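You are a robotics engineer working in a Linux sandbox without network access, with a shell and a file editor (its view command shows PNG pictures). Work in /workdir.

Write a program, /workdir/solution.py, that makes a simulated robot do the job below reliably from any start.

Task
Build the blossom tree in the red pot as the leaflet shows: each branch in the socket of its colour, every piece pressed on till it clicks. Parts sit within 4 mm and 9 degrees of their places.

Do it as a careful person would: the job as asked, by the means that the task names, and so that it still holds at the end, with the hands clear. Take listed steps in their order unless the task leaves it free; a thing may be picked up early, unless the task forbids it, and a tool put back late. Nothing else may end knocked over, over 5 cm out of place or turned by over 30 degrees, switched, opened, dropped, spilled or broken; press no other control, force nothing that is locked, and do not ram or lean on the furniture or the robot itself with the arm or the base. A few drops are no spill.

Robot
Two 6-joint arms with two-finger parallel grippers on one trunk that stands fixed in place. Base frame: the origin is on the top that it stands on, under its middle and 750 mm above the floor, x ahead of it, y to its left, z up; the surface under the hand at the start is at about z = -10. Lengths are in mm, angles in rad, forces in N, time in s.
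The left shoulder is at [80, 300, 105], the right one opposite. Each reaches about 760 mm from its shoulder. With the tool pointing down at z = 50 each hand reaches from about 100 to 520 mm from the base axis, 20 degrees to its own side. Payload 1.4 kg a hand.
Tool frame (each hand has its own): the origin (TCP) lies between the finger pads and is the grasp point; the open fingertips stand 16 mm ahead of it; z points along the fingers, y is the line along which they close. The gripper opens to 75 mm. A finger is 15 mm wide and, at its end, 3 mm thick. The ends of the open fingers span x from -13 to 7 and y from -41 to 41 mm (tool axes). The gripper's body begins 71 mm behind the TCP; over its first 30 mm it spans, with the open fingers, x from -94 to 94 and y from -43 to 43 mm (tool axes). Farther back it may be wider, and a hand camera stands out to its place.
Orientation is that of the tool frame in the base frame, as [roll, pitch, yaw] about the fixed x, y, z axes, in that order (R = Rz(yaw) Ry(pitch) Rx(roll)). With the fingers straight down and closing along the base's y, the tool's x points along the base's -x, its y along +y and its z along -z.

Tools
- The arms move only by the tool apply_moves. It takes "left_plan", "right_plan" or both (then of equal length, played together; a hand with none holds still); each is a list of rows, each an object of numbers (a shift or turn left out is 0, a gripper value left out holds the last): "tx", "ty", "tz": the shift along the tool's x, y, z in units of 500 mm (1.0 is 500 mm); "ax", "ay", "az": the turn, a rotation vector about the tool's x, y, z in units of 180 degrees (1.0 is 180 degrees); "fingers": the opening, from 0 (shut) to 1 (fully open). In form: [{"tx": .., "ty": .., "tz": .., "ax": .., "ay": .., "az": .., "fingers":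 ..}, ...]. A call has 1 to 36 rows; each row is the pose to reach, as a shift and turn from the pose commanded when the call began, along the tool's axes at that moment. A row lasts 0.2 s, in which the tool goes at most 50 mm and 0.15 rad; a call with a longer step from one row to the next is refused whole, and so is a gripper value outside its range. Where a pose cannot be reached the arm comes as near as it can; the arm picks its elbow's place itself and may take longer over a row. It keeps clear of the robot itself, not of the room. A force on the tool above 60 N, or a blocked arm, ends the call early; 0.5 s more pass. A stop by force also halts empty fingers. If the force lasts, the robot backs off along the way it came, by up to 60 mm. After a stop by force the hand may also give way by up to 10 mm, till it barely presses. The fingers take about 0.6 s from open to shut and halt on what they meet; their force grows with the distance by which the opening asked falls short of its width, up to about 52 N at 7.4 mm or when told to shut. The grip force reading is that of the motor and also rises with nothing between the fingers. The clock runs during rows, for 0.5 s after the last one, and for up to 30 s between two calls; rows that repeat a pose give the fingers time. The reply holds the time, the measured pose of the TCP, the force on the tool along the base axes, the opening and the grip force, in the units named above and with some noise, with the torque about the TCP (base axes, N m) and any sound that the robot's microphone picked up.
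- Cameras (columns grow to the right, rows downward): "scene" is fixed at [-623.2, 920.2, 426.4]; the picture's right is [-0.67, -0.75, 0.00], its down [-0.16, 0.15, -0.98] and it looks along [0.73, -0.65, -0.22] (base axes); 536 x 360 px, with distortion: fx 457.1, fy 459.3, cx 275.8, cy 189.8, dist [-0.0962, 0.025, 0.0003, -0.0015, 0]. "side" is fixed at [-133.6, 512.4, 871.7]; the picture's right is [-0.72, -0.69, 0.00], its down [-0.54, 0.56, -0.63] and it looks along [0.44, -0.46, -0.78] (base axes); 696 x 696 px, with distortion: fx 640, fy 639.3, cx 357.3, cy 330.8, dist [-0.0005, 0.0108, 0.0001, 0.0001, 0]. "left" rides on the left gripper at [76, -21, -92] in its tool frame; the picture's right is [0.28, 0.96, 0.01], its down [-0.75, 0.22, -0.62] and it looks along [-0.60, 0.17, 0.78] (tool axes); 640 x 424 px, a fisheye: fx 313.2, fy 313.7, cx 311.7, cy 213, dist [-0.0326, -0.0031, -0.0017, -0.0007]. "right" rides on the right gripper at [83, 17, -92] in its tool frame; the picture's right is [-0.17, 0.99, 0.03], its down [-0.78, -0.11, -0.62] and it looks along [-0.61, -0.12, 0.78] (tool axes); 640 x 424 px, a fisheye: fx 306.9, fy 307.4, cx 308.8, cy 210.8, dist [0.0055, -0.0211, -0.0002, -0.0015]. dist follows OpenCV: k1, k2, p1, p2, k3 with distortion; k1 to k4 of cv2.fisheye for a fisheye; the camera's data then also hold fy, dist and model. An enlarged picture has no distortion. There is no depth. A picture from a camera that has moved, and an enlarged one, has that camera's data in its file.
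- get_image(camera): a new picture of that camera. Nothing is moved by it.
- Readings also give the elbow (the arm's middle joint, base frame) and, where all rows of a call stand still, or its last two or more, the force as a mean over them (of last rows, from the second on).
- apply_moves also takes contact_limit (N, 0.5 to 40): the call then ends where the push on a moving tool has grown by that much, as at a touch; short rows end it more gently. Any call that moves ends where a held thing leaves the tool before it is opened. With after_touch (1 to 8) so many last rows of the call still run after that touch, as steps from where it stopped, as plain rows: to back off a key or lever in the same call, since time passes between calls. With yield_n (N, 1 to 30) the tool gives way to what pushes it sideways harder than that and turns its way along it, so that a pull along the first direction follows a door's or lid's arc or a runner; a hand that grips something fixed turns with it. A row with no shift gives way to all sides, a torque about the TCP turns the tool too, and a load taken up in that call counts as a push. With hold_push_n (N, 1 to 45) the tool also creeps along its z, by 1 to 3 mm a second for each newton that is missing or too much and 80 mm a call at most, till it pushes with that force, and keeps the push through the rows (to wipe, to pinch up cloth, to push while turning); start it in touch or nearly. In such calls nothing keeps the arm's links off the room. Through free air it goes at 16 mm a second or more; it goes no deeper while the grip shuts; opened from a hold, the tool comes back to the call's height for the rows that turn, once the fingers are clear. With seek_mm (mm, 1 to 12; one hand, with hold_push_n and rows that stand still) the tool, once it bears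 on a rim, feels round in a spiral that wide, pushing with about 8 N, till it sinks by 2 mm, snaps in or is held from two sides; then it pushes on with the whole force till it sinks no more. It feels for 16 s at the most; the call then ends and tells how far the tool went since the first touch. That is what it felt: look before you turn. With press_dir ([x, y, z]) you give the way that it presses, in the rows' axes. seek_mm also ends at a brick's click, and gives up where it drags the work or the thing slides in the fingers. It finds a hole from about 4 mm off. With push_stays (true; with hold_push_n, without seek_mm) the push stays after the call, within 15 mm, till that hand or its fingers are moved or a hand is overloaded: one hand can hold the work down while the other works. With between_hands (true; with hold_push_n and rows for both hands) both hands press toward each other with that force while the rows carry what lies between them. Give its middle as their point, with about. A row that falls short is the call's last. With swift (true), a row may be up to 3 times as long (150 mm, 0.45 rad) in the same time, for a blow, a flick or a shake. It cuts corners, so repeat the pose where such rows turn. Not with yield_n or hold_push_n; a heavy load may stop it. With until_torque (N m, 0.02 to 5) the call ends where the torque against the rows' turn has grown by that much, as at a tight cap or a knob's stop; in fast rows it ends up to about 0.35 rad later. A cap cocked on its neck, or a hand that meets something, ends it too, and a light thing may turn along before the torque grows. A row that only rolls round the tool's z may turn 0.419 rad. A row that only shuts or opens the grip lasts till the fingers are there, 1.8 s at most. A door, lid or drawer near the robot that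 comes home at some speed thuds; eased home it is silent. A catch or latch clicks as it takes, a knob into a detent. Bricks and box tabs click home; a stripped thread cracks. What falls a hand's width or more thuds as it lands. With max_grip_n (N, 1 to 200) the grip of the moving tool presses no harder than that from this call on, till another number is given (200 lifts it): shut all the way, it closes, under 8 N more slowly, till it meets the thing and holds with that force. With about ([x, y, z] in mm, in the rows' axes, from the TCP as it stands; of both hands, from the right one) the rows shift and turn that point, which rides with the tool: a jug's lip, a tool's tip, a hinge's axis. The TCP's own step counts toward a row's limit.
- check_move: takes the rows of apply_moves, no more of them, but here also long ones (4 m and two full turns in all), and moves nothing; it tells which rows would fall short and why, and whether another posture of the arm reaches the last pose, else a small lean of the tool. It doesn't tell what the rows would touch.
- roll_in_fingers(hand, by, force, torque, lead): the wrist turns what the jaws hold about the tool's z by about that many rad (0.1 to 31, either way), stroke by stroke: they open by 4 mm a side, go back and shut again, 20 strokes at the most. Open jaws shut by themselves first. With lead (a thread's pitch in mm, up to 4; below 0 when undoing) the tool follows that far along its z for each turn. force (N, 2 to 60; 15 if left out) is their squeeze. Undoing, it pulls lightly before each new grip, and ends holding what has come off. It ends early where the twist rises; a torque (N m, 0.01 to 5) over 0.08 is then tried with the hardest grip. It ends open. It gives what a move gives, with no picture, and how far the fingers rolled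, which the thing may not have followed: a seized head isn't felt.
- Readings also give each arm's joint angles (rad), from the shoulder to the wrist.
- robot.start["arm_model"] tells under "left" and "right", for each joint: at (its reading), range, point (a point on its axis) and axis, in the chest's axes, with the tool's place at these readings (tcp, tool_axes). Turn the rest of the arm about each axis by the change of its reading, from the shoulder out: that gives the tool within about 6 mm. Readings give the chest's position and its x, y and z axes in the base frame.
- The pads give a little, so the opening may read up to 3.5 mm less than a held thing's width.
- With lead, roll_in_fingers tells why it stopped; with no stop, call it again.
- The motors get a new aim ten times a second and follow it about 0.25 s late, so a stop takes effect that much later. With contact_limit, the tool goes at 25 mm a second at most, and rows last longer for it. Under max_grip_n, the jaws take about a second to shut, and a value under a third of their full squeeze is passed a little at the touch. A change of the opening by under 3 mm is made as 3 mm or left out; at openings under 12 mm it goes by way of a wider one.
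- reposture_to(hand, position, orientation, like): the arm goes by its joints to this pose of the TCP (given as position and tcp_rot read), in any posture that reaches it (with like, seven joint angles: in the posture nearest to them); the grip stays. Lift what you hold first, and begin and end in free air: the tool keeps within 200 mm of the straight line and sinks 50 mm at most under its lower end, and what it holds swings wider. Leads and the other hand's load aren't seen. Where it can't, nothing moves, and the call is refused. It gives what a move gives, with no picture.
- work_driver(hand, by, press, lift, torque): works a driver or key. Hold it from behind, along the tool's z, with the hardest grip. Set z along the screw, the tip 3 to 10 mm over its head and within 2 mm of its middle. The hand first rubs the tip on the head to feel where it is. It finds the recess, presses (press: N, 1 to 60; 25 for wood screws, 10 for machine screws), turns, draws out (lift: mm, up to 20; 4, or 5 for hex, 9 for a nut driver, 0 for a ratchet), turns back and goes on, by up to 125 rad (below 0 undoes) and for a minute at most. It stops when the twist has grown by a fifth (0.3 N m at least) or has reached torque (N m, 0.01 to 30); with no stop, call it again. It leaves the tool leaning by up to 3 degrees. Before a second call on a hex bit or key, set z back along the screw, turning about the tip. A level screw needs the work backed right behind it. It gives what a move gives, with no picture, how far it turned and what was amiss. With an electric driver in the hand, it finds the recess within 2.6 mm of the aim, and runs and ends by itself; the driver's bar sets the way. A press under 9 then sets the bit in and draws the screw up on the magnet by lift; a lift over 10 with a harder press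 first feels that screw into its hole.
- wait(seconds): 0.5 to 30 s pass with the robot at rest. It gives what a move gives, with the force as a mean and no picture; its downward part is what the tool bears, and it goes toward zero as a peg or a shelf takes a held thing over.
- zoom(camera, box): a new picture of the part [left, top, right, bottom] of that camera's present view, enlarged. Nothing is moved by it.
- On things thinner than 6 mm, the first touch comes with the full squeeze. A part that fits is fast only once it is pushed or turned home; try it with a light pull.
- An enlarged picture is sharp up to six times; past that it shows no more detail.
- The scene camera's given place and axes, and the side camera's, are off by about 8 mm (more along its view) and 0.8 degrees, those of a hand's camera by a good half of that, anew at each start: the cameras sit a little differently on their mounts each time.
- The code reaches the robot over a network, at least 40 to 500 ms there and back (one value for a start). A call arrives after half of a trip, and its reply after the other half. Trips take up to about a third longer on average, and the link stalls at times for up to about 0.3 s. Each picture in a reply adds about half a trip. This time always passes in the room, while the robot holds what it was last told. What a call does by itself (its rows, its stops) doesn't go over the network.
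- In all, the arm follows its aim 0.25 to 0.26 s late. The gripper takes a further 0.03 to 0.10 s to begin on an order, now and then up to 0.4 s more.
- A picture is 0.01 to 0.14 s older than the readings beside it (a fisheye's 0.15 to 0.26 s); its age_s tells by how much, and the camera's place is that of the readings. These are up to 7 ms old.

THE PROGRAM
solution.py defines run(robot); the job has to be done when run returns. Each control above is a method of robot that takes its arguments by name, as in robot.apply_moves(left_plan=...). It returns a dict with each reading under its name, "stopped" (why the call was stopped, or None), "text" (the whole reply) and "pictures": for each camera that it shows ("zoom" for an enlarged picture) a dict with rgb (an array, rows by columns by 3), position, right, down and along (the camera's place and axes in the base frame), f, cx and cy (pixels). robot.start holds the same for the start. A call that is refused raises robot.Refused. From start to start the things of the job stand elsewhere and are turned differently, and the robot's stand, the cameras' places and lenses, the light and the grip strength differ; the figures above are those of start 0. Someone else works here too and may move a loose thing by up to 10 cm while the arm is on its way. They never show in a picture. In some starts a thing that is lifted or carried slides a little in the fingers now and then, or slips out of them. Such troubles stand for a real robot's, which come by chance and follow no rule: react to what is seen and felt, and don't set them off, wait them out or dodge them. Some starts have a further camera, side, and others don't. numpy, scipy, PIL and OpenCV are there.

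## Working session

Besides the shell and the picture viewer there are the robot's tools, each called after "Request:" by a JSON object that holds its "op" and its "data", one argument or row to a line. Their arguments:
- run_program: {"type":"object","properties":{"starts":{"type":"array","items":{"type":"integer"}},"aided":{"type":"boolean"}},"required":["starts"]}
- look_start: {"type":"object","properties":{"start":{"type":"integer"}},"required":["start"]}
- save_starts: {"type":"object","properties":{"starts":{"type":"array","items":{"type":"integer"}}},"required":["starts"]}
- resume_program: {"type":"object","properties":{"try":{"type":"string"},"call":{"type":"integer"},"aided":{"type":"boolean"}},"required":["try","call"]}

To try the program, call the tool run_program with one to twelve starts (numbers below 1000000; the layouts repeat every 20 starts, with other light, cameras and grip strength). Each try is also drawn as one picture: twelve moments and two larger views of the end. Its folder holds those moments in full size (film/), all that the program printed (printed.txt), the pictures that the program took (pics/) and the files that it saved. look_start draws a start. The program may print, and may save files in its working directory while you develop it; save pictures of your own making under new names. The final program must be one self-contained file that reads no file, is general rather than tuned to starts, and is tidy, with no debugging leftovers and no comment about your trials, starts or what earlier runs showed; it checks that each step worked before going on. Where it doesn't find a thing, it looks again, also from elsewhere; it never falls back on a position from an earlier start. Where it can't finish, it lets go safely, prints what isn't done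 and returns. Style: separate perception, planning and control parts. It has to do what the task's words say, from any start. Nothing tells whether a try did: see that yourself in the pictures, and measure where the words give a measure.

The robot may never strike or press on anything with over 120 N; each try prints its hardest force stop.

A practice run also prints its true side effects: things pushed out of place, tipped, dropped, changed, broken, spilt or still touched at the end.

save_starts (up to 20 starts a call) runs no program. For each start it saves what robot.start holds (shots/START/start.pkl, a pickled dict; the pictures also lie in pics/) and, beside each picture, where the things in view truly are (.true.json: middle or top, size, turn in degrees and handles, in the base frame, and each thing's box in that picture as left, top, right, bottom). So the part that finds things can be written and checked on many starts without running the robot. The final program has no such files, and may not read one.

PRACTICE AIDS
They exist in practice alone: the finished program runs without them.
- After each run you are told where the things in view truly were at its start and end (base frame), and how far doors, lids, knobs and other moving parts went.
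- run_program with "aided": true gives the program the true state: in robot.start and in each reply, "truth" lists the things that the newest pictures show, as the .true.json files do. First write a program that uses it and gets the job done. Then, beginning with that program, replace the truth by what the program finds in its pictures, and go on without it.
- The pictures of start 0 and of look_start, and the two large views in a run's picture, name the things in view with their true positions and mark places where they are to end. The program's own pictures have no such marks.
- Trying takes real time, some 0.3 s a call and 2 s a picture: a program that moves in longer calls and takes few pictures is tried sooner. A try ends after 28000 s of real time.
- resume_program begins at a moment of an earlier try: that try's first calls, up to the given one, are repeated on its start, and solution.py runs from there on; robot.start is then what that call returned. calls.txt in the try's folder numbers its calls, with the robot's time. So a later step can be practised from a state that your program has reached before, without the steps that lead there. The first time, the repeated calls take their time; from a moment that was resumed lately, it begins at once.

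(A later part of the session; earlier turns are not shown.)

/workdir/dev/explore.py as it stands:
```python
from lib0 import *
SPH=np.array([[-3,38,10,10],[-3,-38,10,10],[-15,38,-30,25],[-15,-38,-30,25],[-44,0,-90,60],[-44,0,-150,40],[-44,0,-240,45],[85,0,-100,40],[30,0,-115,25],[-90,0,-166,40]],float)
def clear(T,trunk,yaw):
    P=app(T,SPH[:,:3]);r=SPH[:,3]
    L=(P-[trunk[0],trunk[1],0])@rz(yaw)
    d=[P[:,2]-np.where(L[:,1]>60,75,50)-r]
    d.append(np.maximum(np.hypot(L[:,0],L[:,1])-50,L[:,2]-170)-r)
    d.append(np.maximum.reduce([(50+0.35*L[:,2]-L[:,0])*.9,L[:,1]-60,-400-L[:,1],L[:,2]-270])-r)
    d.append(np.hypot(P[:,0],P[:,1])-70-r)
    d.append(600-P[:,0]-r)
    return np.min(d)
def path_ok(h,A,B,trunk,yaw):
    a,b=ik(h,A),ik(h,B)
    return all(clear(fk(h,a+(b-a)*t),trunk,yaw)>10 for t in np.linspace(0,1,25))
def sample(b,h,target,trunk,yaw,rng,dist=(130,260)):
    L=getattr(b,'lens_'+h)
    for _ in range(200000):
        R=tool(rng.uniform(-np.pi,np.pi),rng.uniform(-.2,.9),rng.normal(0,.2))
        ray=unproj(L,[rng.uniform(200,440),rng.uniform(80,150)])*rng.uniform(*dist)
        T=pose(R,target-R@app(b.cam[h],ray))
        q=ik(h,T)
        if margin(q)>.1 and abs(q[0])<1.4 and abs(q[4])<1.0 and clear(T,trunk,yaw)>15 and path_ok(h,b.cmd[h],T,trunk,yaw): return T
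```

```bash
cd /workdir; cat runs/007_start3/o.txt
```

```text
 0.00 [-0.54  0.35 -0.65  0.68  0.6  -0.49]
 0.00 [-0.54  0.35 -0.65  0.68  0.6  -0.49]
 0.15 [-0.07  0.08  0.03  0.49  0.22 -0.04]
 0.30 [0.02 0.04 0.42 0.26 0.32 0.09]
 0.45 [0.28 0.16 0.46 0.39 0.42 0.32]
 0.60 [0.4  0.22 0.47 0.43 0.43 0.63]
 0.75 [0.56 0.49 0.59 0.56 0.58 0.56]
 0.90 [0.74 0.72 0.62 0.75 0.61 0.73]
 1.05 [0.83 1.03 0.59 1.1  0.92 0.81]
 1.20 [1.01 1.04 1.15 1.09 0.96 0.97]
 1.35 [1.2  1.14 1.19 1.17 0.94 1.25]
 1.50 [1.27 1.52 1.31 1.52 1.29 1.53]
 1.50 [1.44 1.47 1.38 1.51 1.26 1.47]
 1.50 [1.44 1.47 1.38 1.51 1.26 1.47]
 1.35 [1.32 1.38 1.44 1.3  1.28 1.42]
 1.20 [1.15 1.4  1.32 1.35 1.15 1.32]
 1.05 [1.24 1.27 1.22 1.19 1.04 1.29]
 0.90 [1.02 1.04 1.16 0.96 1.07 0.98]
 0.75 [0.75 1.02 0.87 1.   1.07 0.64]
 0.60 [0.66 0.82 0.72 0.95 0.88 0.66]
 0.45 [0.53 0.64 0.67 0.66 0.82 0.34]
 0.30 [0.44 0.56 0.58 0.56 0.69 0.36]
 0.15 [0.37 0.31 0.43 0.33 0.04 0.3 ]
 0.00 [0.11 0.16 0.38 0.12 0.08 0.02]
dither [-0.42  0.24 -0.33 -0.25  0.59 -0.56] [-0.04  0.14 -0.09  0.21  0.05  0.  ] [-0.29 -0.33 -0.46]
dither [-0.41 -0.34  0.55  0.25  0.43  0.14] [-0.08  0.1  -0.04  0.1   0.01 -0.15] [ 0.35 -0.5  -0.5 ]
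dither [ 0.04  0.14  0.51 -0.5   0.2  -0.17] [ 0.05  0.2  -0.1   0.05  0.03 -0.12] [ 0.31  0.49 -0.64]
dither [-0.27 -0.38  0.03 -0.5  -0.11 -0.23] [-0.03  0.03  0.06 -0.   -0.04  0.01] [ 0.02 -0.34 -0.41]
dither [-0.23  0.51  0.08  0.64 -0.17  0.06] [-0.23  0.01 -0.04 -0.01  0.17 -0.14] [ 0.81 -0.61  0.22]
dither [ 0.06  0.31 -0.26 -0.59  0.06 -0.31] [-0.02 -0.04  0.02 -0.02  0.09 -0.12] [-0.05  0.03  0.1 ]
```

```bash
cd /workdir; ls; ls dev runs; cat dev/lib0.py
```

```text
dev
pics
runs
shots
solution.py
start0
view
dev:
__pycache__
ba0.pkl
br0.pkl
br1.pkl
br2.pkl
edge0.py
explore.py
kin0.py
leaf.py
lib0.py
m.py
mont.py
t1.py
t2.py
t3.py
t4.py
t5.py
t6.py
t7.py
t8.py
t9.py
tr.py

runs:
002_start5
003_start5
004_start0
005_start0
006_start1
006_start11
006_start14
006_start8
007_start3
import numpy as np, cv2, pickle, time
from scipy.spatial.transform import Rotation as Rot
np.set_printoptions(precision=2,suppress=True,linewidth=170)
def rv(v): return cv2.Rodrigues(np.asarray(v,float))[0]
def logr(R): return Rot.from_matrix(R).as_rotvec()
def pose(R=np.eye(3),p=(0,0,0)):
    T=np.eye(4);T[:3,:3]=R;T[:3,3]=p;return T
def inv(T): return pose(T[:3,:3].T,-T[:3,:3].T@T[:3,3])
def app(T,p): return np.asarray(p)@T[:3,:3].T+T[:3,3]
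def rz(a): return rv([0,0,a])
AX=np.array([[0,0,1],[0,1,0],[0,1,0],[0,1,0],[0,0,1],[1,0,0.]])
PT=np.array([[0,0,0],[20,0,0],[20,0,264],[265,0,324],[339,0,324],[339,0,324.]])
T0=pose(np.array([[0,0,1],[0,1,0],[-1,0,0.]]),[505.3,0,280])
BASE={'left':np.array([60,300,105.1]),'right':np.array([60,-300,105.1])}
LO=np.array([-2.58,-1.535,0.035-np.pi/2,-1.535,-1.535,-2.059]);HI=np.array([2.58,2.059,3.054-np.pi/2,1.535,1.535,2.059])
def toq(side,j):
    s=1 if side=='right' else -1
    return np.array([s*j[0],j[1],j[3]-np.pi/2,j[4],-s*(j[5]-np.pi/2),s*j[6]])
def fk(side,q,full=False):
    T=pose(p=BASE[side]);ps=[];ax=[];Ts=[]
    for i in range(6):
        ps.append(app(T,PT[i]));ax.append(T[:3,:3]@AX[i])
        R=rv(AX[i]*q[i]);T=T@pose(R,PT[i]-R@PT[i]);Ts.append(T)
    T=T@T0
    if not full: return T
    ps=np.array(ps);ax=np.array(ax)
    J=np.vstack([np.cross(ax,T[:3,3]-ps).T,ax.T])
    return T,J,ps,ax,Ts
def ik(side,T):
    R=T[:3,:3];w=T[:3,3]-BASE[side]+R@[-44,0,-166.3]
    q1=np.arctan2(w[1],w[0])
    M=rz(-q1)@R@T0[:3,:3].T   # Ry(a) Rz(b) Rx(c)
    b=np.arcsin(np.clip(M[1,0],-1,1));a=np.arctan2(-M[2,0],M[0,0]);c=np.arctan2(-M[1,2],M[1,1])
    r=np.hypot(w[0],w[1])-74*np.cos(a)-20;z=w[2]+74*np.sin(a)
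    L1,L2=264,np.hypot(245,60);d=np.hypot(r,z)
    if d>L1+L2-0.5 or d<30: return None
    e1=np.arctan2(z,r)+np.arccos((L1*L1+d*d-L2*L2)/(2*L1*d))
    e2=np.arctan2(z-L1*np.sin(e1),r-L1*np.cos(e1))
    q2=np.pi/2-e1;q3=np.arctan2(60,245)-e2-q2
    return np.array([q1,q2,q3,a-q2-q3,b,c])
def margin(q): return -1 if q is None else min((q-LO).min(),(HI-q).min(),q[2]+1.33)
def tool(az,tilt,roll=0):
    """approach azimuth, tilt from straight down"""
    return rz(az)@rv([roll,0,0])@rv([0,-tilt,0])@np.diag([-1.,1,-1])
def campose(p): return pose(np.array([p['right'],p['down'],p['along']]).T,p['position'])
def ortho(T):
    u,_,v=np.linalg.svd(T[:3,:3]);return pose(u@v,T[:3,3])
def proj(p,X):
    X=np.asarray(X,float);x,y,z=X[...,0],X[...,1],X[...,2]
    if p.get('model')=='fisheye':
        r=np.hypot(x,y)+1e-12;t=np.arctan2(r,z);k=p['dist'];t2=t*t
        s=t*(1+t2*(k[0]+t2*(k[1]+t2*(k[2]+t2*k[3]))))/r;u,v=x*s,y*s
    else:
        u,v=x/z,y/z
        if 'dist' in p:
            k1,k2,p1,p2,k3=p['dist'];r2=u*u+v*v;s=1+r2*(k1+r2*(k2+r2*k3))
            u,v=u*s+2*p1*u*v+p2*(r2+2*u*u),v*s+p1*(r2+2*v*v)+2*p2*u*v
    return np.stack([p['f']*u+p['cx'],p.get('fy',p['f'])*v+p['cy']],-1)
def unproj(p,uv):
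    uv=np.asarray(uv,float);u=(uv[...,0]-p['cx'])/p['f'];v=(uv[...,1]-p['cy'])/p.get('fy',p['f'])
    if p.get('model')=='fisheye':
        d=np.hypot(u,v)+1e-12;t=d.copy();k=p['dist']
        for _ in range(12):
            t2=t*t;t=d/(1+t2*(k[0]+t2*(k[1]+t2*(k[2]+t2*k[3]))))
        return np.stack([u/d*np.sin(t),v/d*np.sin(t),np.cos(t)],-1)
    if 'dist' in p:
        k1,k2,p1,p2,k3=p['dist'];a,b=u,v
        for _ in range(12):
            r2=a*a+b*b;s=1+r2*(k1+r2*(k2+r2*k3))
            a,b=(u-2*p1*a*b-p2*(r2+2*a*a))/s,(v-p1*(r2+2*b*b)-2*p2*a*b)/s
        u,v=a,b
    X=np.stack([u,v,np.ones_like(u)],-1);return X/np.linalg.norm(X,axis=-1,keepdims=True)
class Bot:
    def __init__(s,robot):
        s.r=robot;s.last=robot.start;s.cmd={h:s.meas(h) for h in BASE};s.log=[];s.pics=[]
        s.cam={}
        for h in BASE:
            p=robot.start['pictures'].get(h) or robot.get_image(camera=h)['pictures'][h]
            s.cam[h]=ortho(inv(s.meas(h))@campose(p));setattr(s,'lens_'+h,p)
    def meas(s,h): return pose(Rot.from_euler('xyz',s.last[h+'_tcp_rot']).as_matrix(),s.last[h+'_position'])
    def q(s,h): return toq(h,s.last[h+'_joint angles'])
    def rows(s,h,Ts,fingers=None):
        out=[]
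        for T in Ts:
            D=inv(s.cmd[h])@T;a=logr(D[:3,:3])/np.pi;t=D[:3,3]/500
            r=dict(tx=t[0],ty=t[1],tz=t[2],ax=a[0],ay=a[1],az=a[2])
            if fingers is not None: r['fingers']=fingers
            out.append({k:float(v) for k,v in r.items()})
        return out
    def play(s,h,Ts,fingers=None,**kw):
        for i in range(0,len(Ts),36):
            c=Ts[i:i+36]
            s.last=s.r.apply_moves(**{h+'_plan':s.rows(h,c,fingers)},**kw)
            s.cmd[h]=c[-1]
            s.log.append(dict(h=h,cmd=c[-1],kw=kw,**{k:v for k,v in s.last.items() if k!='pictures'}))
            if s.last['stopped']:
                print('STOP',s.last['stopped']);s.cmd[h]=s.meas(h);return False
        return True
    def line(s,h,T,step=25,rstep=0.12,hold=0,**kw):
        A=s.cmd[h];w=logr(T[:3,:3]@A[:3,:3].T);d=T[:3,3]-A[:3,3]
        n=max(1,int(np.ceil(max(np.linalg.norm(d)/step,np.linalg.norm(w)/rstep))))
        return s.play(h,[pose(rv(w*i/n)@A[:3,:3],A[:3,3]+d*i/n) for i in range(1,n+1)]+[T]*hold,**kw)
    def joint(s,h,T,hold=1,**kw):
        a,b=ik(h,s.cmd[h]),ik(h,T)
        assert margin(b)>0,('unreachable',T,b)
        n=1
        while True:
            Ts=[fk(h,a+(b-a)*i/n) for i in range(n+1)]
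            if all(np.linalg.norm(x[:3,3]-y[:3,3])<35 and np.linalg.norm(logr(x[:3,:3].T@y[:3,:3]))<.13 for x,y in zip(Ts,Ts[1:])):break
            n+=1
        return s.play(h,Ts[1:]+[T]*hold,**kw)
    def keep(s,p,cam,r,tag):
        p=dict(p,cam=cam,tag=tag,truth=r.get('truth'),read={k:v for k,v in s.last.items() if k not in('pictures','truth','text')},cmd=dict(s.cmd))
        s.pics.append(p);return p
    def pic(s,cam,tag=None):
        r=s.r.get_image(camera=cam);return s.keep(r['pictures'][cam],cam,r,tag)
    def zoombox(s,cam,box,tag=None):
        r=s.r.zoom(camera=cam,box=[float(x) for x in box]);return s.keep(r['pictures']['zoom'],cam,r,tag)
    def zoom(s,cam,X,size,tag=None):
        if cam in BASE: L=getattr(s,'lens_'+cam);C=s.meas(cam)@s.cam[cam]
        else:
            if not hasattr(s,'lens_'+cam): setattr(s,'lens_'+cam,s.r.start['pictures'].get(cam) or s.r.get_image(camera=cam)['pictures'][cam])
            L=getattr(s,'lens_'+cam);C=campose(L)
        x=app(inv(C),X);u=proj(L,x);r=size/2*L['f']/np.linalg.norm(x);H,W=L['rgb'].shape[:2]
        u=np.clip(u,[r,r],[W-r,H-r])
        return s.zoombox(cam,[u[0]-r,u[1]-r,u[0]+r,u[1]+r],tag)
    def save(s): pickle.dump(dict(log=s.log,pics=s.pics,start=s.r.start),open('data.pkl','wb'))
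    def show(s,h,msg=''):
        M=s.meas(h);C=s.cmd[h];L=s.last
        print(msg,'t',L['time'],'p',M[:3,3],'m-c',M[:3,3]-C[:3,3],np.degrees(logr(M[:3,:3]@C[:3,:3].T)),'F',L[h+'_contact_force'],'op',L[h+'_opening'],L[h+'_gripper_force'],{k:v for k,v in L.items() if not k.startswith(('left_','right_','chest','truth','text','time','pictures','left joints','right joints')) and v})
def truth(r,name): return [t for t in r['truth'] if name in t['name']]
```

```bash
cd /workdir; cat dev/edge0.py; cat dev/m.py; cat solution.py
```

```text
from lib0 import *
from scipy.interpolate import CubicSpline
ANG=np.linspace(0,2*np.pi,20,endpoint=False);CIRC=np.c_[np.cos(ANG),np.sin(ANG)]*1.008
def lathe(prof,at=(0,0,0)): return np.vstack([np.c_[CIRC*r,np.full(len(CIRC),z)] for r,z in prof])+at
def block(levels,at=(0,0,0),yaw=0,rnd=0.):
    a=np.radians([0,45,90]);pts=[]
    for hx,hy,z in levels:
        for sx in(1,-1):
            for sy in(1,-1): pts+=[[sx*(hx-rnd+rnd*np.cos(t)),sy*(hy-rnd+rnd*np.sin(t)),z] for t in a]
    return np.array(pts)@rz(yaw).T+at
def limb(knots,n=8):
    k=np.asarray(knots,float);s=CubicSpline(np.linspace(0,1,len(k)),k);t=np.linspace(0,1,n+1);c=s(t);d=s(t,1)[:,:3]
    d/=np.linalg.norm(d,axis=1,keepdims=True);u=np.cross(d,np.cross(d[0],d[-1]+[.013,.017,.01]));u/=np.linalg.norm(u,axis=1,keepdims=True);v=np.cross(d,u)
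    rings=[c[i,:3]+c[i,3]*(CIRC[:,:1]*u[i]+CIRC[:,1:]*v[i]) for i in range(n+1)]
    return [np.vstack(rings[i:i+2]) for i in range(n)]
# class: mean log(R/G), log(B/G), spreads
COL={'bark':(.36,-.30,.16,.2),'pin':(-.1,-.85,.15,.35),'red':(1.5,.1,.6,.5),'blue':(-.6,.9,.45,.45),'green':(-.9,-.75,.45,.45),'white':(.03,-.05,.12,.15),'finger':(.05,0,.2,.2),'stem':(-.4,-.7,.35,.4),'yellow':(.3,-2,.2,.9),'leaf':(-.7,-1,.5,.6),'pot':(1.4,0,.6,.5),'dark':(.2,-.25,.25,.3)}
def like(c,cls):
    m=COL[cls];c=np.log(c+3);return np.exp(-.5*(((c[...,0]-c[...,1]-m[0])/m[2])**2+((c[...,2]-c[...,1]-m[1])/m[3])**2)/2)
def outline(p,C,solids,step=5):
    """solids: list of (cls, world pts). returns samples (ia,ib,t,normal,cls)"""
    H,W=p['rgb'].shape[:2];Ci=inv(C);lab=np.full((H,W),-1,np.int32);off=np.cumsum([0]+[len(s[1]) for s in solids]);hs={}
    Ys=[app(Ci,s[1]) for s in solids];dep=np.array([np.linalg.norm(Y.mean(0)) for Y in Ys])
    for i in np.argsort(-dep):
        if Ys[i][:,2].min()<5: continue
        u=proj(p,Ys[i])
        if (u.max(0)<0).any() or (u.min(0)>[W,H]).any(): continue
        h=cv2.convexHull(u.astype(np.float32),returnPoints=False)[:,0];hs[i]=(h,u[h])
        cv2.fillConvexPoly(lab,np.round(u[h]*16).astype(np.int32),int(i),shift=4)
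    names=np.array([s[0] for s in solids]+['']);out=[];dep=np.r_[dep,1e9]
    for i,(h,u) in hs.items():
        if solids[i][0].split('#')[0] not in COL: continue
        e=np.roll(u,-1,0)-u;l=np.linalg.norm(e,axis=1)+1e-9;cum=np.r_[0,np.cumsum(l)];s=np.arange(step/2,cum[-1],step);k=np.searchsorted(cum,s)-1
        if not len(s): continue
        t=(s-cum[k])/l[k];x=u[k]+e[k]*t[:,None];n=np.c_[e[k,1],-e[k,0]]/l[k,None]
        ok=(x>6).all(1)&(x<[W-7,H-7]).all(1);k,t,x,n=k[ok],t[ok],x[ok],n[ok]
        at=lambda d:lab[tuple(np.round(x+d*n).astype(int).T[::-1])]
        ok=(at(-1.2)==i)&(names[at(1.5)]!=names[i])&(names[at(4)]!=names[i])&(dep[at(2)]>dep[i])
        out+=[(off[i]+h[a],off[i]+h[(a+1)%len(h)],b,c,solids[i][0].split('#')[0]) for a,b,c in zip(k[ok],t[ok],n[ok])]
    if not out: return None
    return [np.array(x) for x in zip(*out)]
def search(p,x,n,cls,L):
    if 'sm' not in p: p['sm']=cv2.GaussianBlur(p['rgb'].astype(np.float32),(0,0),.7)
    ts=np.arange(-L-3,L+3.01,.5);g=(x[:,None]+ts[None,:,None]*n[:,None]).astype(np.float32);tn=n[:,None,::-1]*[1,-1]
    I=np.mean([cv2.remap(p['sm'],(g+o*tn).astype(np.float32),None,cv2.INTER_LINEAR,borderMode=cv2.BORDER_REPLICATE) for o in(-1.5,0,1.5)],0)
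    d=I[:,8:-4]-I[:,4:-8];m=d.mean(2,keepdims=True);G=np.sqrt(m[...,0]**2+3*((d-m)**2).sum(2))
    a=np.zeros(G.shape);b=a.copy()
    for c in set(cls): i=cls==c;k=like(I[i],c);a[i]=k[:,2:-10];b[i]=k[:,10:-2]
    ts=ts[6:-6];S=G/(G+8)*a*(1-.6*np.minimum(b/(a+1e-9),1))*np.exp(-.5*(ts/L)**2)
    pk=np.zeros(G.shape,bool);pk[:,1:-1]=(G[:,1:-1]>=G[:,:-2])&(G[:,1:-1]>G[:,2:]);S*=pk
    j=np.clip(S.argmax(1),1,len(ts)-2);r=np.arange(len(j));g0,g1,g2=G[r,j-1],G[r,j],G[r,j+1]
    return ts[j]+.5*np.clip(.5*(g0-g2)/(g0-2*g1+g2-1e-9),-.5,.5),S[r,j]
def dpose(d): return pose(rv(d[3:]),d[:3])
def flat(prm): return np.concatenate([np.ravel(np.array(v,float)) for v in prm.values()])
def unflat(prm,v):
    o={};i=0
    for k,x in prm.items(): x=np.array(x,float);o[k]=v[i:i+x.size].reshape(x.shape);i+=x.size
    return o
def fit(build,prm,sig,views,ranges,vs=(.3,.002),verbose=True):
    """build(prm)-> {scene: solids}; views: dict(p,C,scene,group)"""
    v=flat(prm);v0=v.copy();sg=flat({k:np.broadcast_to(sig.get(k,sig['*']),np.shape(x)) for k,x in prm.items()});free=np.nonzero(sg>0)[0];nf=len(free)
    groups=sorted({w['group'] for w in views});D=np.zeros((len(groups),6))
    for w in views: D[groups.index(w['group'])]=w.get('d',0)
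    pts=lambda v:{s:np.vstack([x[1] for x in so]) for s,so in build(unflat(prm,v)).items()}
    for mm in ranges:
        S=build(unflat(prm,v));X=pts(v);dX={s:np.zeros(x.shape+(nf,),np.float32) for s,x in X.items()}
        for a,i in enumerate(free):
            w=v.copy();w[i]+=1e-4
            for s,x in pts(w).items(): dX[s][...,a]=(x-X[s])/1e-4
        pr=np.r_[sg[free],np.tile([vs[0]]*3+[vs[1]]*3,len(groups))];Hh=np.diag(1/pr**2);g=-np.r_[(v-v0)[free],D.ravel()]/pr**2;al=[]
        for w in views:
            p=w['p'];gi=groups.index(w['group']);C=w['C']@dpose(D[gi]);o=outline(p,C,S[w['scene']]);w['o']=None
            if o is None: continue
            ia,ib,t,n,cls=o;x=X[w['scene']];Y=app(inv(C),x[ia]+(x[ib]-x[ia])*t[:,None]);u=proj(p,Y)
            ppm=p['f']/np.median(np.linalg.norm(Y,axis=1));L=max(2.5,mm*ppm);r,s=search(p,u,n,cls,L);w['o']=(u,n,r,s)
            A=np.stack([((proj(p,Y+e*1e-3)-u)*n).sum(1)/1e-3 for e in np.eye(3)],1)
            d=dX[w['scene']];J=np.c_[np.einsum('ij,ijk->ik',A@C[:3,:3].T,d[ia]+(d[ib]-d[ia])*t[:,None,None]),-A,np.cross(A,Y)]
            wt=(s>.08)*np.minimum(s/.3,1)/(1+(r/(.4*L))**2)**2/max(1,L/4)**2/2
            ix=np.r_[np.arange(nf),nf+6*gi+np.arange(6)];Hh[np.ix_(ix,ix)]+=J.T@(J*wt[:,None]);g[ix]+=J.T@(wt*r);al.append(np.where(s>.08,abs(r),99))
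        st=np.linalg.solve(Hh,g);v[free]+=st[:nf];D+=st[nf:].reshape(-1,6);al=np.concatenate(al)
        if verbose: print(mm,len(al),'med',np.round(np.median(al),2),'<1px',np.round((al<1).mean(),2),end=' | ')
    for w in views: w['d']=D[groups.index(w['group'])]
    print('view sd',D.std(0)*[1,1,1,57,57,57])
    return unflat(prm,v)
def overlay(ws,name,cols=3,size=533,crop=True):
    ims=[]
    for w in ws:
        im=w['p']['rgb'][...,::-1];H,W=im.shape[:2];x0,y0,sd=0,0,max(H,W)
        if w['o'] is not None and crop:
            u=w['o'][0];lo,hi=u.min(0)-15,u.max(0)+15;sd=(hi-lo).max();x0,y0=(lo+hi)/2-sd/2
        k=size/sd;im=cv2.warpAffine(im,np.array([[k,0,-k*x0],[0,k,-k*y0]]),(size,size),flags=cv2.INTER_CUBIC)
        im=(255*(im/255)**.75).astype(np.uint8)
        if w['o'] is not None:
            for u,n,r,s in zip(*w['o']):
                cv2.circle(im,tuple(np.round((u-[x0,y0])*k*16).astype(int)),14,(255,255,0) if s>.08 and abs(r)<1.2 else (255,0,255),-1,cv2.LINE_AA,4)
        cv2.putText(im,str(w.get('name',w['group'])),(4,16),0,.6,(255,255,255),1);ims.append(im)
    ims+=[ims[0]*0]*(-len(ims)%cols)
    cv2.imwrite(f'/workdir/view/{name}.png',np.vstack([np.hstack(ims[i:i+cols]) for i in range(0,len(ims),cols)]))
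def P6(v): return pose(rz(np.radians(v[5]))@rv(np.radians([v[3],v[4],0])),v[:3])
def put(T,so): return [(c,app(T,x)) for c,x in so]
def pin(at,k):
    r,h,cr,cr2,ch=k
    return [('pin',lathe([(r,0),(r,h-2.6),(r*.8,h-1.1),(r*.4,h)],at)),('bark',lathe([(cr2,-ch),(cr,-1.2),(cr,0)],at))]
def branch(q,c):
    k=q['cube'];so=[(c,block([(k[0],k[1],0),(k[0],k[1],k[2]-k[3]),(k[0]-k[3],k[1]-k[3],k[2])]))]
    for i,t in enumerate('MLR'):
        at=q[c+'pins'][i];so+=pin(at,q['pin'])
        so+=[('bark',x) for x in limb(np.vstack([q[c+t],[*(at-[0,0,4]),q['endr'][0]]]),10 if t=='M' else 6)]
    return so
def trunk(q):
    so=[('bark',x) for x in limb(q['stem'],10)]+[('bark',lathe([(q['foot'][0],0),(q['foot'][1],8)]))]
    for i,t in enumerate('LR'):
        at=q['tpins'][i];so+=pin(at,q['pin'])+[('bark',x) for x in limb(np.vstack([q['t'+t],[*(at-[0,0,4]),q['endr'][1]]]),6)]
    k=q['sock']
    for c,s in zip(('red','blue','white','green'),q['socks']):
        so.append((c,block([(k[0]-.6,k[1]-.6,-k[2]),(k[0],k[1],-k[2]+1),(k[0],k[1],-1),(k[0]-.3,k[1]-.3,-.3),(k[0]-1,k[1]-1,0)],s[:3],np.radians(s[3]),1.)))
        so+=[('arm',x) for x in limb([[s[0]*.2,s[1]*.2,s[2]-30,5.5],[s[0]*.6,s[1]*.6,s[2]-27,5],[s[0],s[1],s[2]-21,4]],3)]
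    return so
def pin(at,k):
    r,h,cr,cr2,ch=k
    return [('pin',lathe([(r,0),(r,h-2.4),(r*.8,h-1.0),(r*.45,h)],at)),('bark',lathe([(cr2,-ch),(cr,-1.6),(cr,0)],at))]
def branch(q,c):
    k=q['cube'];so=[(c,block([(k[0],k[1],0),(k[0],k[1],k[2]-k[3]),(k[0]-k[4],k[1]-k[4],k[2])]))];ln=q[c+'len'];f=np.array([ln/100,1,1,1])
    for i,t in enumerate('MLR'):
        at=q['pins'][i]*f[:3];so+=pin(at,q['pin'])
        so+=[('bark',x) for x in limb(np.vstack([q[t]*f,[*(at-[0,0,4.5]),q['endr'][0]]]),10 if t=='M' else 6)]
    return so
def oval(levels,n):
    a=np.linspace(0,2*np.pi,72,endpoint=False);c=np.c_[np.cos(a),np.sin(a)];c/=(abs(c)**n).sum(1,keepdims=True)**(1/n)
    return np.vstack([np.c_[c*[hx,hy],np.full(len(c),z)] for hx,hy,z in levels])
def pot(q):
    a,b,n=q['oval'];k=q['psock']
    return [('pot',oval([(a+d,b+d,z) for d,z in q['rim']],n)),('pot',oval(q['wall'],n)),('dark',block([(k[0],k[1],-1),(k[0],k[1],0)]))]
def finger(q,op):
    k=q['fin'];so=[]
    for s in(1,-1):
        f=lambda a:np.array(a,float)*[1,s,1]+[0,s*op/2,0]
        mid=[[k[0],0,k[1]],[k[4],k[2],k[1]],[-30,0,k[1]],[-30,k[2],k[1]]]
        so+=[('finger',f([[7,0,16],[7,k[3],16],[k[5],0,16],[k[5],k[3],16]]+mid)),('hand',f(mid+[[7,0,-70],[7,24,-70],[-90,0,-70],[-90,24,-70]]))]
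    return so
import sys,cv2,numpy as np
# usage: m.py out cols width files...
out,cols,w=sys.argv[1],int(sys.argv[2]),int(sys.argv[3]); fs=sys.argv[4:]
ims=[]
for f in fs:
    im=cv2.imread(f)
    s=w/im.shape[1]
    im=cv2.resize(im,None,fx=s,fy=s,interpolation=cv2.INTER_AREA if s<1 else cv2.INTER_CUBIC)
    cv2.putText(im,f.split('/')[-1][:-4],(4,14),0,0.5,(0,0,0),3);cv2.putText(im,f.split('/')[-1][:-4],(4,14),0,0.5,(255,255,255),1)
    ims.append(im)
rows=[]
for i in range(0,len(ims),cols):
    r=ims[i:i+cols]; h=max(x.shape[0] for x in r)
    R=np.zeros((h,w*cols,3),np.uint8)
    for j,x in enumerate(r): R[:x.shape[0],j*w:j*w+min(w,x.shape[1])]=x[:,:w]
    rows.append(R)
cv2.imwrite('/workdir/view/'+out+'.png',np.vstack(rows))
import sys; sys.path.insert(0,'/workdir/dev')
from explore import *
def run(robot):
    b=Bot(robot);d=np.radians;h='right';rng=np.random.default_rng(0);t0=time.time()
    qm=lambda:ik(h,b.meas(h))
    T=pose(tool(d(40),d(30)),[300,-100,170]);b.joint(h,T,hold=1);q0=ik(h,T);o=[]
    for s in [0,0,.15,.3,.45,.6,.75,.9,1.05,1.2,1.35,1.5,1.5,1.5,1.35,1.2,1.05,.9,.75,.6,.45,.3,.15,0]:
        b.play(h,[fk(h,q0+d(s))]);o.append(f'{s:5.2f} {np.degrees(qm()-q0)}')
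    for k in range(6):
        q=q0+rng.normal(0,.1,6);b.joint(h,fk(h,q),hold=0);e=np.degrees(qm()-q)
        w=np.array([1,1,-1,1,1,1])
        b.play(h,[fk(h,q+w*d(a)*(-1)**i) for i,a in enumerate(np.linspace(1.2,0,12))]);o.append(f'dither {e} {np.degrees(qm()-q)} {b.meas(h)[:3,3]-b.cmd[h][:3,3]}')
    open('o.txt','w').write('\n'.join(o));print(time.time()-t0)
```

View /workdir/start0/pics/000_side.png

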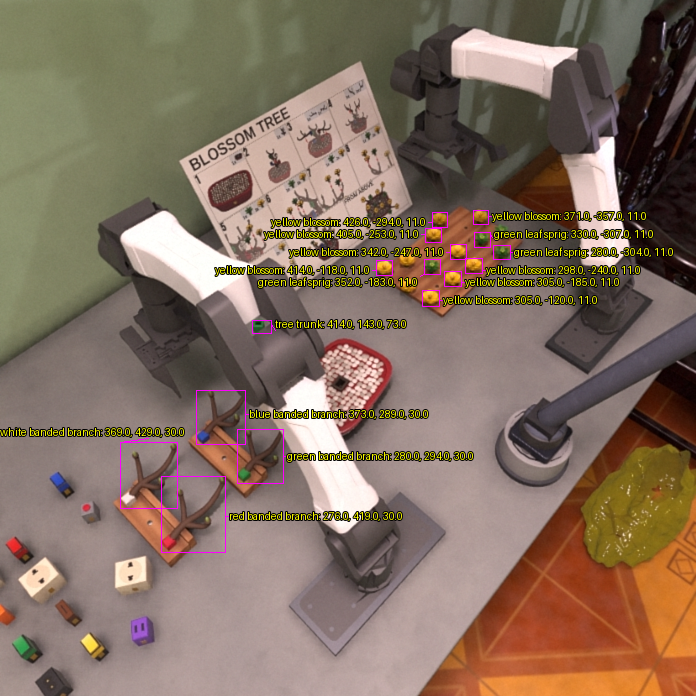

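```bash
cd /workdir; ls view runs/004_start0/pics | head -150; cat dev/explore.py; cat dev/t9.py; cat dev/t3.py
```

```text
runs/004_start0/pics:
000_left.json
000_left.png
000_right.json
000_right.png
000_scene.json
000_scene.png
000_side.json
000_side.png
002_left.json
002_left.png
003_zoom.json
003_zoom.png
006_left.json
006_left.png
007_zoom.json
007_zoom.png
009_left.json
009_left.png
010_zoom.json
010_zoom.png
013_left.json
013_left.png
014_zoom.json
014_zoom.png
017_left.json
017_left.png
018_zoom.json
018_zoom.png
020_left.json
020_left.png
021_zoom.json
021_zoom.png
024_left.json
024_left.png
025_zoom.json
025_zoom.png
027_left.json
027_left.png
028_zoom.json
028_zoom.png
031_left.json
031_left.png
032_zoom.json
032_zoom.png
034_left.json
034_left.png
035_zoom.json
035_zoom.png
038_left.json
038_left.png
039_zoom.json
039_zoom.png
041_left.json
041_left.png
042_zoom.json
042_zoom.png
045_left.json
045_left.png
046_zoom.json
046_zoom.png
048_left.json
048_left.png
049_zoom.json
049_zoom.png
052_left.json
052_left.png
053_zoom.json
053_zoom.png
055_left.json
055_left.png
056_zoom.json
056_zoom.png
059_left.json
059_left.png
060_zoom.json
060_zoom.png
063_left.json
063_left.png
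064_zoom.json
064_zoom.png
066_left.json
066_left.png
067_zoom.json
067_zoom.png
070_left.json
070_left.png
071_zoom.json
071_zoom.png
073_left.json
073_left.png
074_zoom.json
074_zoom.png
077_left.json
077_left.png
078_zoom.json
078_zoom.png
080_left.json
080_left.png
081_zoom.json
081_zoom.png
084_left.json
084_left.png
085_zoom.json
085_zoom.png
087_left.json
087_left.png
088_zoom.json
088_zoom.png
091_left.json
091_left.png
092_zoom.json
092_zoom.png
094_left.json
094_left.png
095_zoom.json
095_zoom.png
097_left.json
097_left.png
099_zoom.json
099_zoom.png
101_left.json
101_left.png
102_zoom.json
102_zoom.png
105_left.json
105_left.png
106_zoom.json
106_zoom.png
407_right.json
407_right.png
408_zoom.json
408_zoom.png
410_right.json
410_right.png
411_zoom.json
411_zoom.png
413_right.json
413_right.png
414_zoom.json
414_zoom.png
416_right.json
416_right.png
417_zoom.json
417_zoom.png
419_right.json
419_right.png
420_zoom.json
420_zoom.png
422_right.json
from lib0 import *
SPH=np.array([[-3,38,10,10],[-3,-38,10,10],[-15,38,-30,25],[-15,-38,-30,25],[-44,0,-90,60],[-44,0,-150,40],[-44,0,-240,45],[85,0,-100,40],[30,0,-115,25],[-90,0,-166,40]],float)
def clear(T,trunk,yaw):
    P=app(T,SPH[:,:3]);r=SPH[:,3]
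    L=(P-[trunk[0],trunk[1],0])@rz(yaw)
    d=[P[:,2]-np.where(L[:,1]>60,75,50)-r]
    d.append(np.maximum(np.hypot(L[:,0],L[:,1])-50,L[:,2]-170)-r)
    d.append(np.maximum.reduce([(50+0.35*L[:,2]-L[:,0])*.9,L[:,1]-60,-400-L[:,1],L[:,2]-270])-r)
    d.append(np.hypot(P[:,0],P[:,1])-70-r)
    d.append(600-P[:,0]-r)
    return np.min(d)
def path_ok(h,A,B,trunk,yaw):
    a,b=ik(h,A),ik(h,B)
    return all(clear(fk(h,a+(b-a)*t),trunk,yaw)>10 for t in np.linspace(0,1,25))
def sample(b,h,target,trunk,yaw,rng,dist=(130,260)):
    L=getattr(b,'lens_'+h)
    for _ in range(200000):
        R=tool(rng.uniform(-np.pi,np.pi),rng.uniform(-.2,.9),rng.normal(0,.2))
        ray=unproj(L,[rng.uniform(200,440),rng.uniform(80,150)])*rng.uniform(*dist)
        T=pose(R,target-R@app(b.cam[h],ray))
        q=ik(h,T)
        if margin(q)>.1 and abs(q[0])<1.4 and abs(q[4])<1.0 and clear(T,trunk,yaw)>15 and path_ok(h,b.cmd[h],T,trunk,yaw): return T
from edge0 import *
D=pickle.load(open('../runs/004_start0/data.pkl','rb'));P=D['pics'];B=pickle.load(open('ba0.pkl','rb'))
q=pickle.load(open('br1.pkl','rb'));CS=('red','blue','white','green')
q['lev']=[-.3,1.15];c0=np.array([300,300,0.])
def LV(q): R=rv(np.radians([*q['lev'],0]));return pose(R,c0-R@c0)
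for c in CS: q[c+'pose']=[*app(inv(LV(q)),q[c+'pose'][:3])[:2],0,0,0,-86.8]
q['bz']=[9.3,1.0]
Tn=P6([*app(inv(LV(q)),q['tpose'][:3]),0,0,3.2]);X=inv(Tn)@inv(LV(q))@P6(q['tpose']);q['tpose']=[*Tn[:3,3],0,0,3.2]
for k in('tpins','stem','tL','tR','socks'): q[k][:,:3]=app(X,q[k][:,:3])
q['fo']=[0,0,0,8]
q.update(oval=[63,86,4.5],rim=[[-2,0],[0,-2],[0,-5]],wall=[[50,72,-43],[59,82,-5]],psock=[11,13],ppose=[267,137,32,0,0,10])
def trunk2(q):
    so=trunk(q);so[10]=('bark',lathe([(q['foot'][0],0),(q['foot'][1],q['fo'][3])],q['fo'][:3]));return so
def build(q):
    so=sum([put(P6(q[c+'pose']+[0,0,q['bz'][0],0,q['bz'][1],0]),branch(q,c)) for c in CS],[])+put(P6(q['tpose']),trunk2(q))+put(P6(q['ppose']),pot(q))
    return {0:put(LV(q),so)}
views=[dict(p=P[k],C=C,scene=0,group=k//2) for k,C in B['cams'].items()]
sig={'*':2.,'cube':.5,'sock':.3,'pin':.5,'endr':.5,'tpose':0,'bz':[2,.3],'pins':[[0,0,2],[2,2,2],[2,2,2]],**{c+'pose':[5,5,0,0,0,2] for c in CS},'ppose':[5,5,5,0,0,3],**{t:[.3,2,2,.1] for t in 'MLR'},'stem':[3,3,0,1],'tL':[2,.3,2,.5],'tR':[2,.3,2,.5],'rim':[[.5,2],[0,2],[.3,2]]}
if __name__=='__main__':
    q=fit(build,q,sig,views,[4,4,4,3,3,3,2,2,2,1.5,1.5,1,1,.7,.7,.7])
    for k,v in q.items(): print(k,np.round(v,2).tolist())
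    pickle.dump((q,{k:w['C']@dpose(w['d']) for k,w in zip(B['cams'],views)}),open('br2.pkl','wb'))
    D5=pickle.load(open('../runs/005_start0/data.pkl','rb'));x=B['x'];V=[]
    for p in D5['pics']:
        if p['cam']=='left':
            r=p['read'];M=pose(Rot.from_euler('xyz',r['left_tcp_rot']).as_matrix(),r['left_position'])
            V.append(dict(p=p,C=ortho(inv(M)@campose(p))@pose(rv(np.radians(x[6:9])),x[9:12]),scene=p['tag'],group=0))
    C=ortho(np.mean([w['C'] for w in V],0))
    for w in V:w['C']=C
    f=fit(lambda q:{t:put(pose(p=q['sh']),finger(q,75*t)) for t in(1,.4,.16,0)},dict(fin=[7,-11,6.3,3,7,-7],sh=[0,0,0]),{'*':3.},V,[4,4,3,3,2,2,1,1,.5,.5],vs=(.001,1e-5))
    print(f)
    overlay([views[i] for i in (53,55,59)]+V[1:6:2],'a')
from lib0 import *
from scipy.optimize import least_squares
D=pickle.load(open('../runs/004_start0/data.pkl','rb'));P=D['pics']
def pins(p):
    im=cv2.GaussianBlur(p['rgb'].astype(np.float32),(0,0),.7)+4
    R,G,B=im[...,0],im[...,1],im[...,2]
    m=((G/B>1.7)&(G/R>.93)&(G/R<1.35)&(G>45)).astype(np.uint8)
    n,l,st,c=cv2.connectedComponentsWithStats(m)
    if 'dist' not in p: return [c[i] for i in range(1,n) if 60<st[i,4]<6000 and st[i,0]>0 and st[i,1]>0 and st[i,0]+st[i,2]<640 and st[i,1]+st[i,3]<640]
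    return [c[i] for i in range(1,n) if 4<st[i,4]<400]
lab={0:dict(rM=4,rR=5,rL=7,wR=8,wL=9,bM=2,bR=3,bL=6,gL=1),6:dict(gR=3,gM=6,gL=4,bR=5,bM=8,bL=7,rM=0,wM=2),8:dict(wM=3,wL=6,wR=5,rM=4,rL=7,rR=8),
14:dict(gR=4,gM=8,gL=7,bR=9,bM=10,bL=11,wM=5,wL=6,wR=0,tR=23,tL=24),20:dict(bL=4,bR=1,gM=0,gR=2,gL=3,rM=6,rR=8,rL=9,wM=7,wL=10),44:dict(tR=4,tL=5,bM=2,bR=1,bL=3)}
names=sorted({n for l in lab.values() for n in l})
V=[k for k,p in enumerate(P) if p['cam']=='left']
det={k:np.array(pins(P[k])) for k in V}
obs=[(k,names.index(n),det[k][i]) for k,l in lab.items() for n,i in l.items()]
def tri(os):
    A=np.zeros((3,3));b=np.zeros(3)
    for C,d in os:
        d=C[:3,:3]@d;M=np.eye(3)-np.outer(d,d);A+=M;b+=M@C[:3,3]
    return np.linalg.solve(A,b)
X=np.array([tri([(campose(P[k]),unproj(P[k],u)) for k,j,u in obs if j==i]) for i in range(len(names))])
h='left'
MASS=[(1,1.4,[20,0,132]),(2,1.0,[140,0,315]),(3,.45,[320,0,350]),(4,.4,[370,0,324]),(5,.7,[420,0,315])]
def gtorque(h,q):
    T,J,ps,ax,Ts=fk(h,q,True);t=np.zeros(6)
    for l,m,c in MASS:
        c=app(Ts[l],c)
        for j in range(l+1): t[j]+=np.cross(c-ps[j],[0,0,-9.81e-3*m])@ax[j]
    return t
for k in V:
    p=P[k];r=p['read'];M=pose(Rot.from_euler('xyz',r[h+'_tcp_rot']).as_matrix(),r[h+'_position'])
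    p['mount']=ortho(inv(M)@campose(p))
mount=ortho(np.mean([P[k]['mount'] for k in V],0));print('mount sd',np.std([P[k]['mount'] for k in V],0)[:3]*[1000,1000,1000,1])
for k in V:
    p=P[k];p['q']=ik(h,ortho(campose(p))@inv(mount));p['tau']=gtorque(h,p['q'])
print('q vs read',np.std([P[k]['q']-toq(h,P[k]['read'][h+'_joint angles']) for k in V],0)*1000)
def cam(p,x):
    dq=x[:6]+x[12:18]*p['tau']+x[18:24]*np.tanh(p['tau']/.05)
    return fk(h,p['q']+np.radians(dq))@mount@pose(rv(np.radians(x[6:9])),x[9:12])
def solve(obs,x,X,sig):
    ks=sorted({o[0] for o in obs});G={k:(np.array([o[1] for o in obs if o[0]==k]),np.array([o[2] for o in obs if o[0]==k])) for k in ks}
    def f(v):
        x=v[:24];X=v[24:].reshape(-1,3)
        return np.concatenate([((proj(P[k],app(inv(cam(P[k],x)),X[G[k][0]]))-G[k][1])*313/P[k]['f']).ravel() for k in ks]+[x/sig])
    s=least_squares(f,np.r_[x,X.ravel()],loss='soft_l1',f_scale=1.)
    r=s.fun[:-24];print('n',len(obs),'med',np.median(abs(r)),'rms',r.std());return s.x[:24],s.x[24:].reshape(-1,3)
x=np.zeros(24)
sig=np.r_[[3]*6,[1]*3,[4]*3,[.5]*6,[.5]*6]
x,X=solve(obs,x,X,sig)
for gate in (14,8,5):
    obs=[]
    for k in V:
        if not len(det[k]): continue
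        Y=app(inv(cam(P[k],x)),X);u=proj(P[k],Y)
        for j in range(len(X)):
            d=np.linalg.norm(det[k]-u[j],axis=1)*313/P[k]['f']
            if d.min()<gate and Y[j,2]>0: obs.append((k,j,det[k][d.argmin()]))
    x,X=solve(obs,x,X,sig)
print(x.reshape(4,6))
for n,v in zip(names,X):print(n,v)
for s2 in (np.r_[[3]*6,[1]*3,[4]*3,[.5]*6,[.001]*6],np.r_[[3]*6,[1]*3,[4]*3,[.001]*6,[.001]*6],np.r_[[.001]*6,[5]*3,[8]*3,[.001]*6,[.001]*6]):
    y,_=solve(obs,x*0,X,s2);print(y.reshape(4,6))
pickle.dump(dict(x=x,X=X,names=names,obs=obs,cams={k:cam(P[k],x) for k in V}),open('ba0.pkl','wb'))
```

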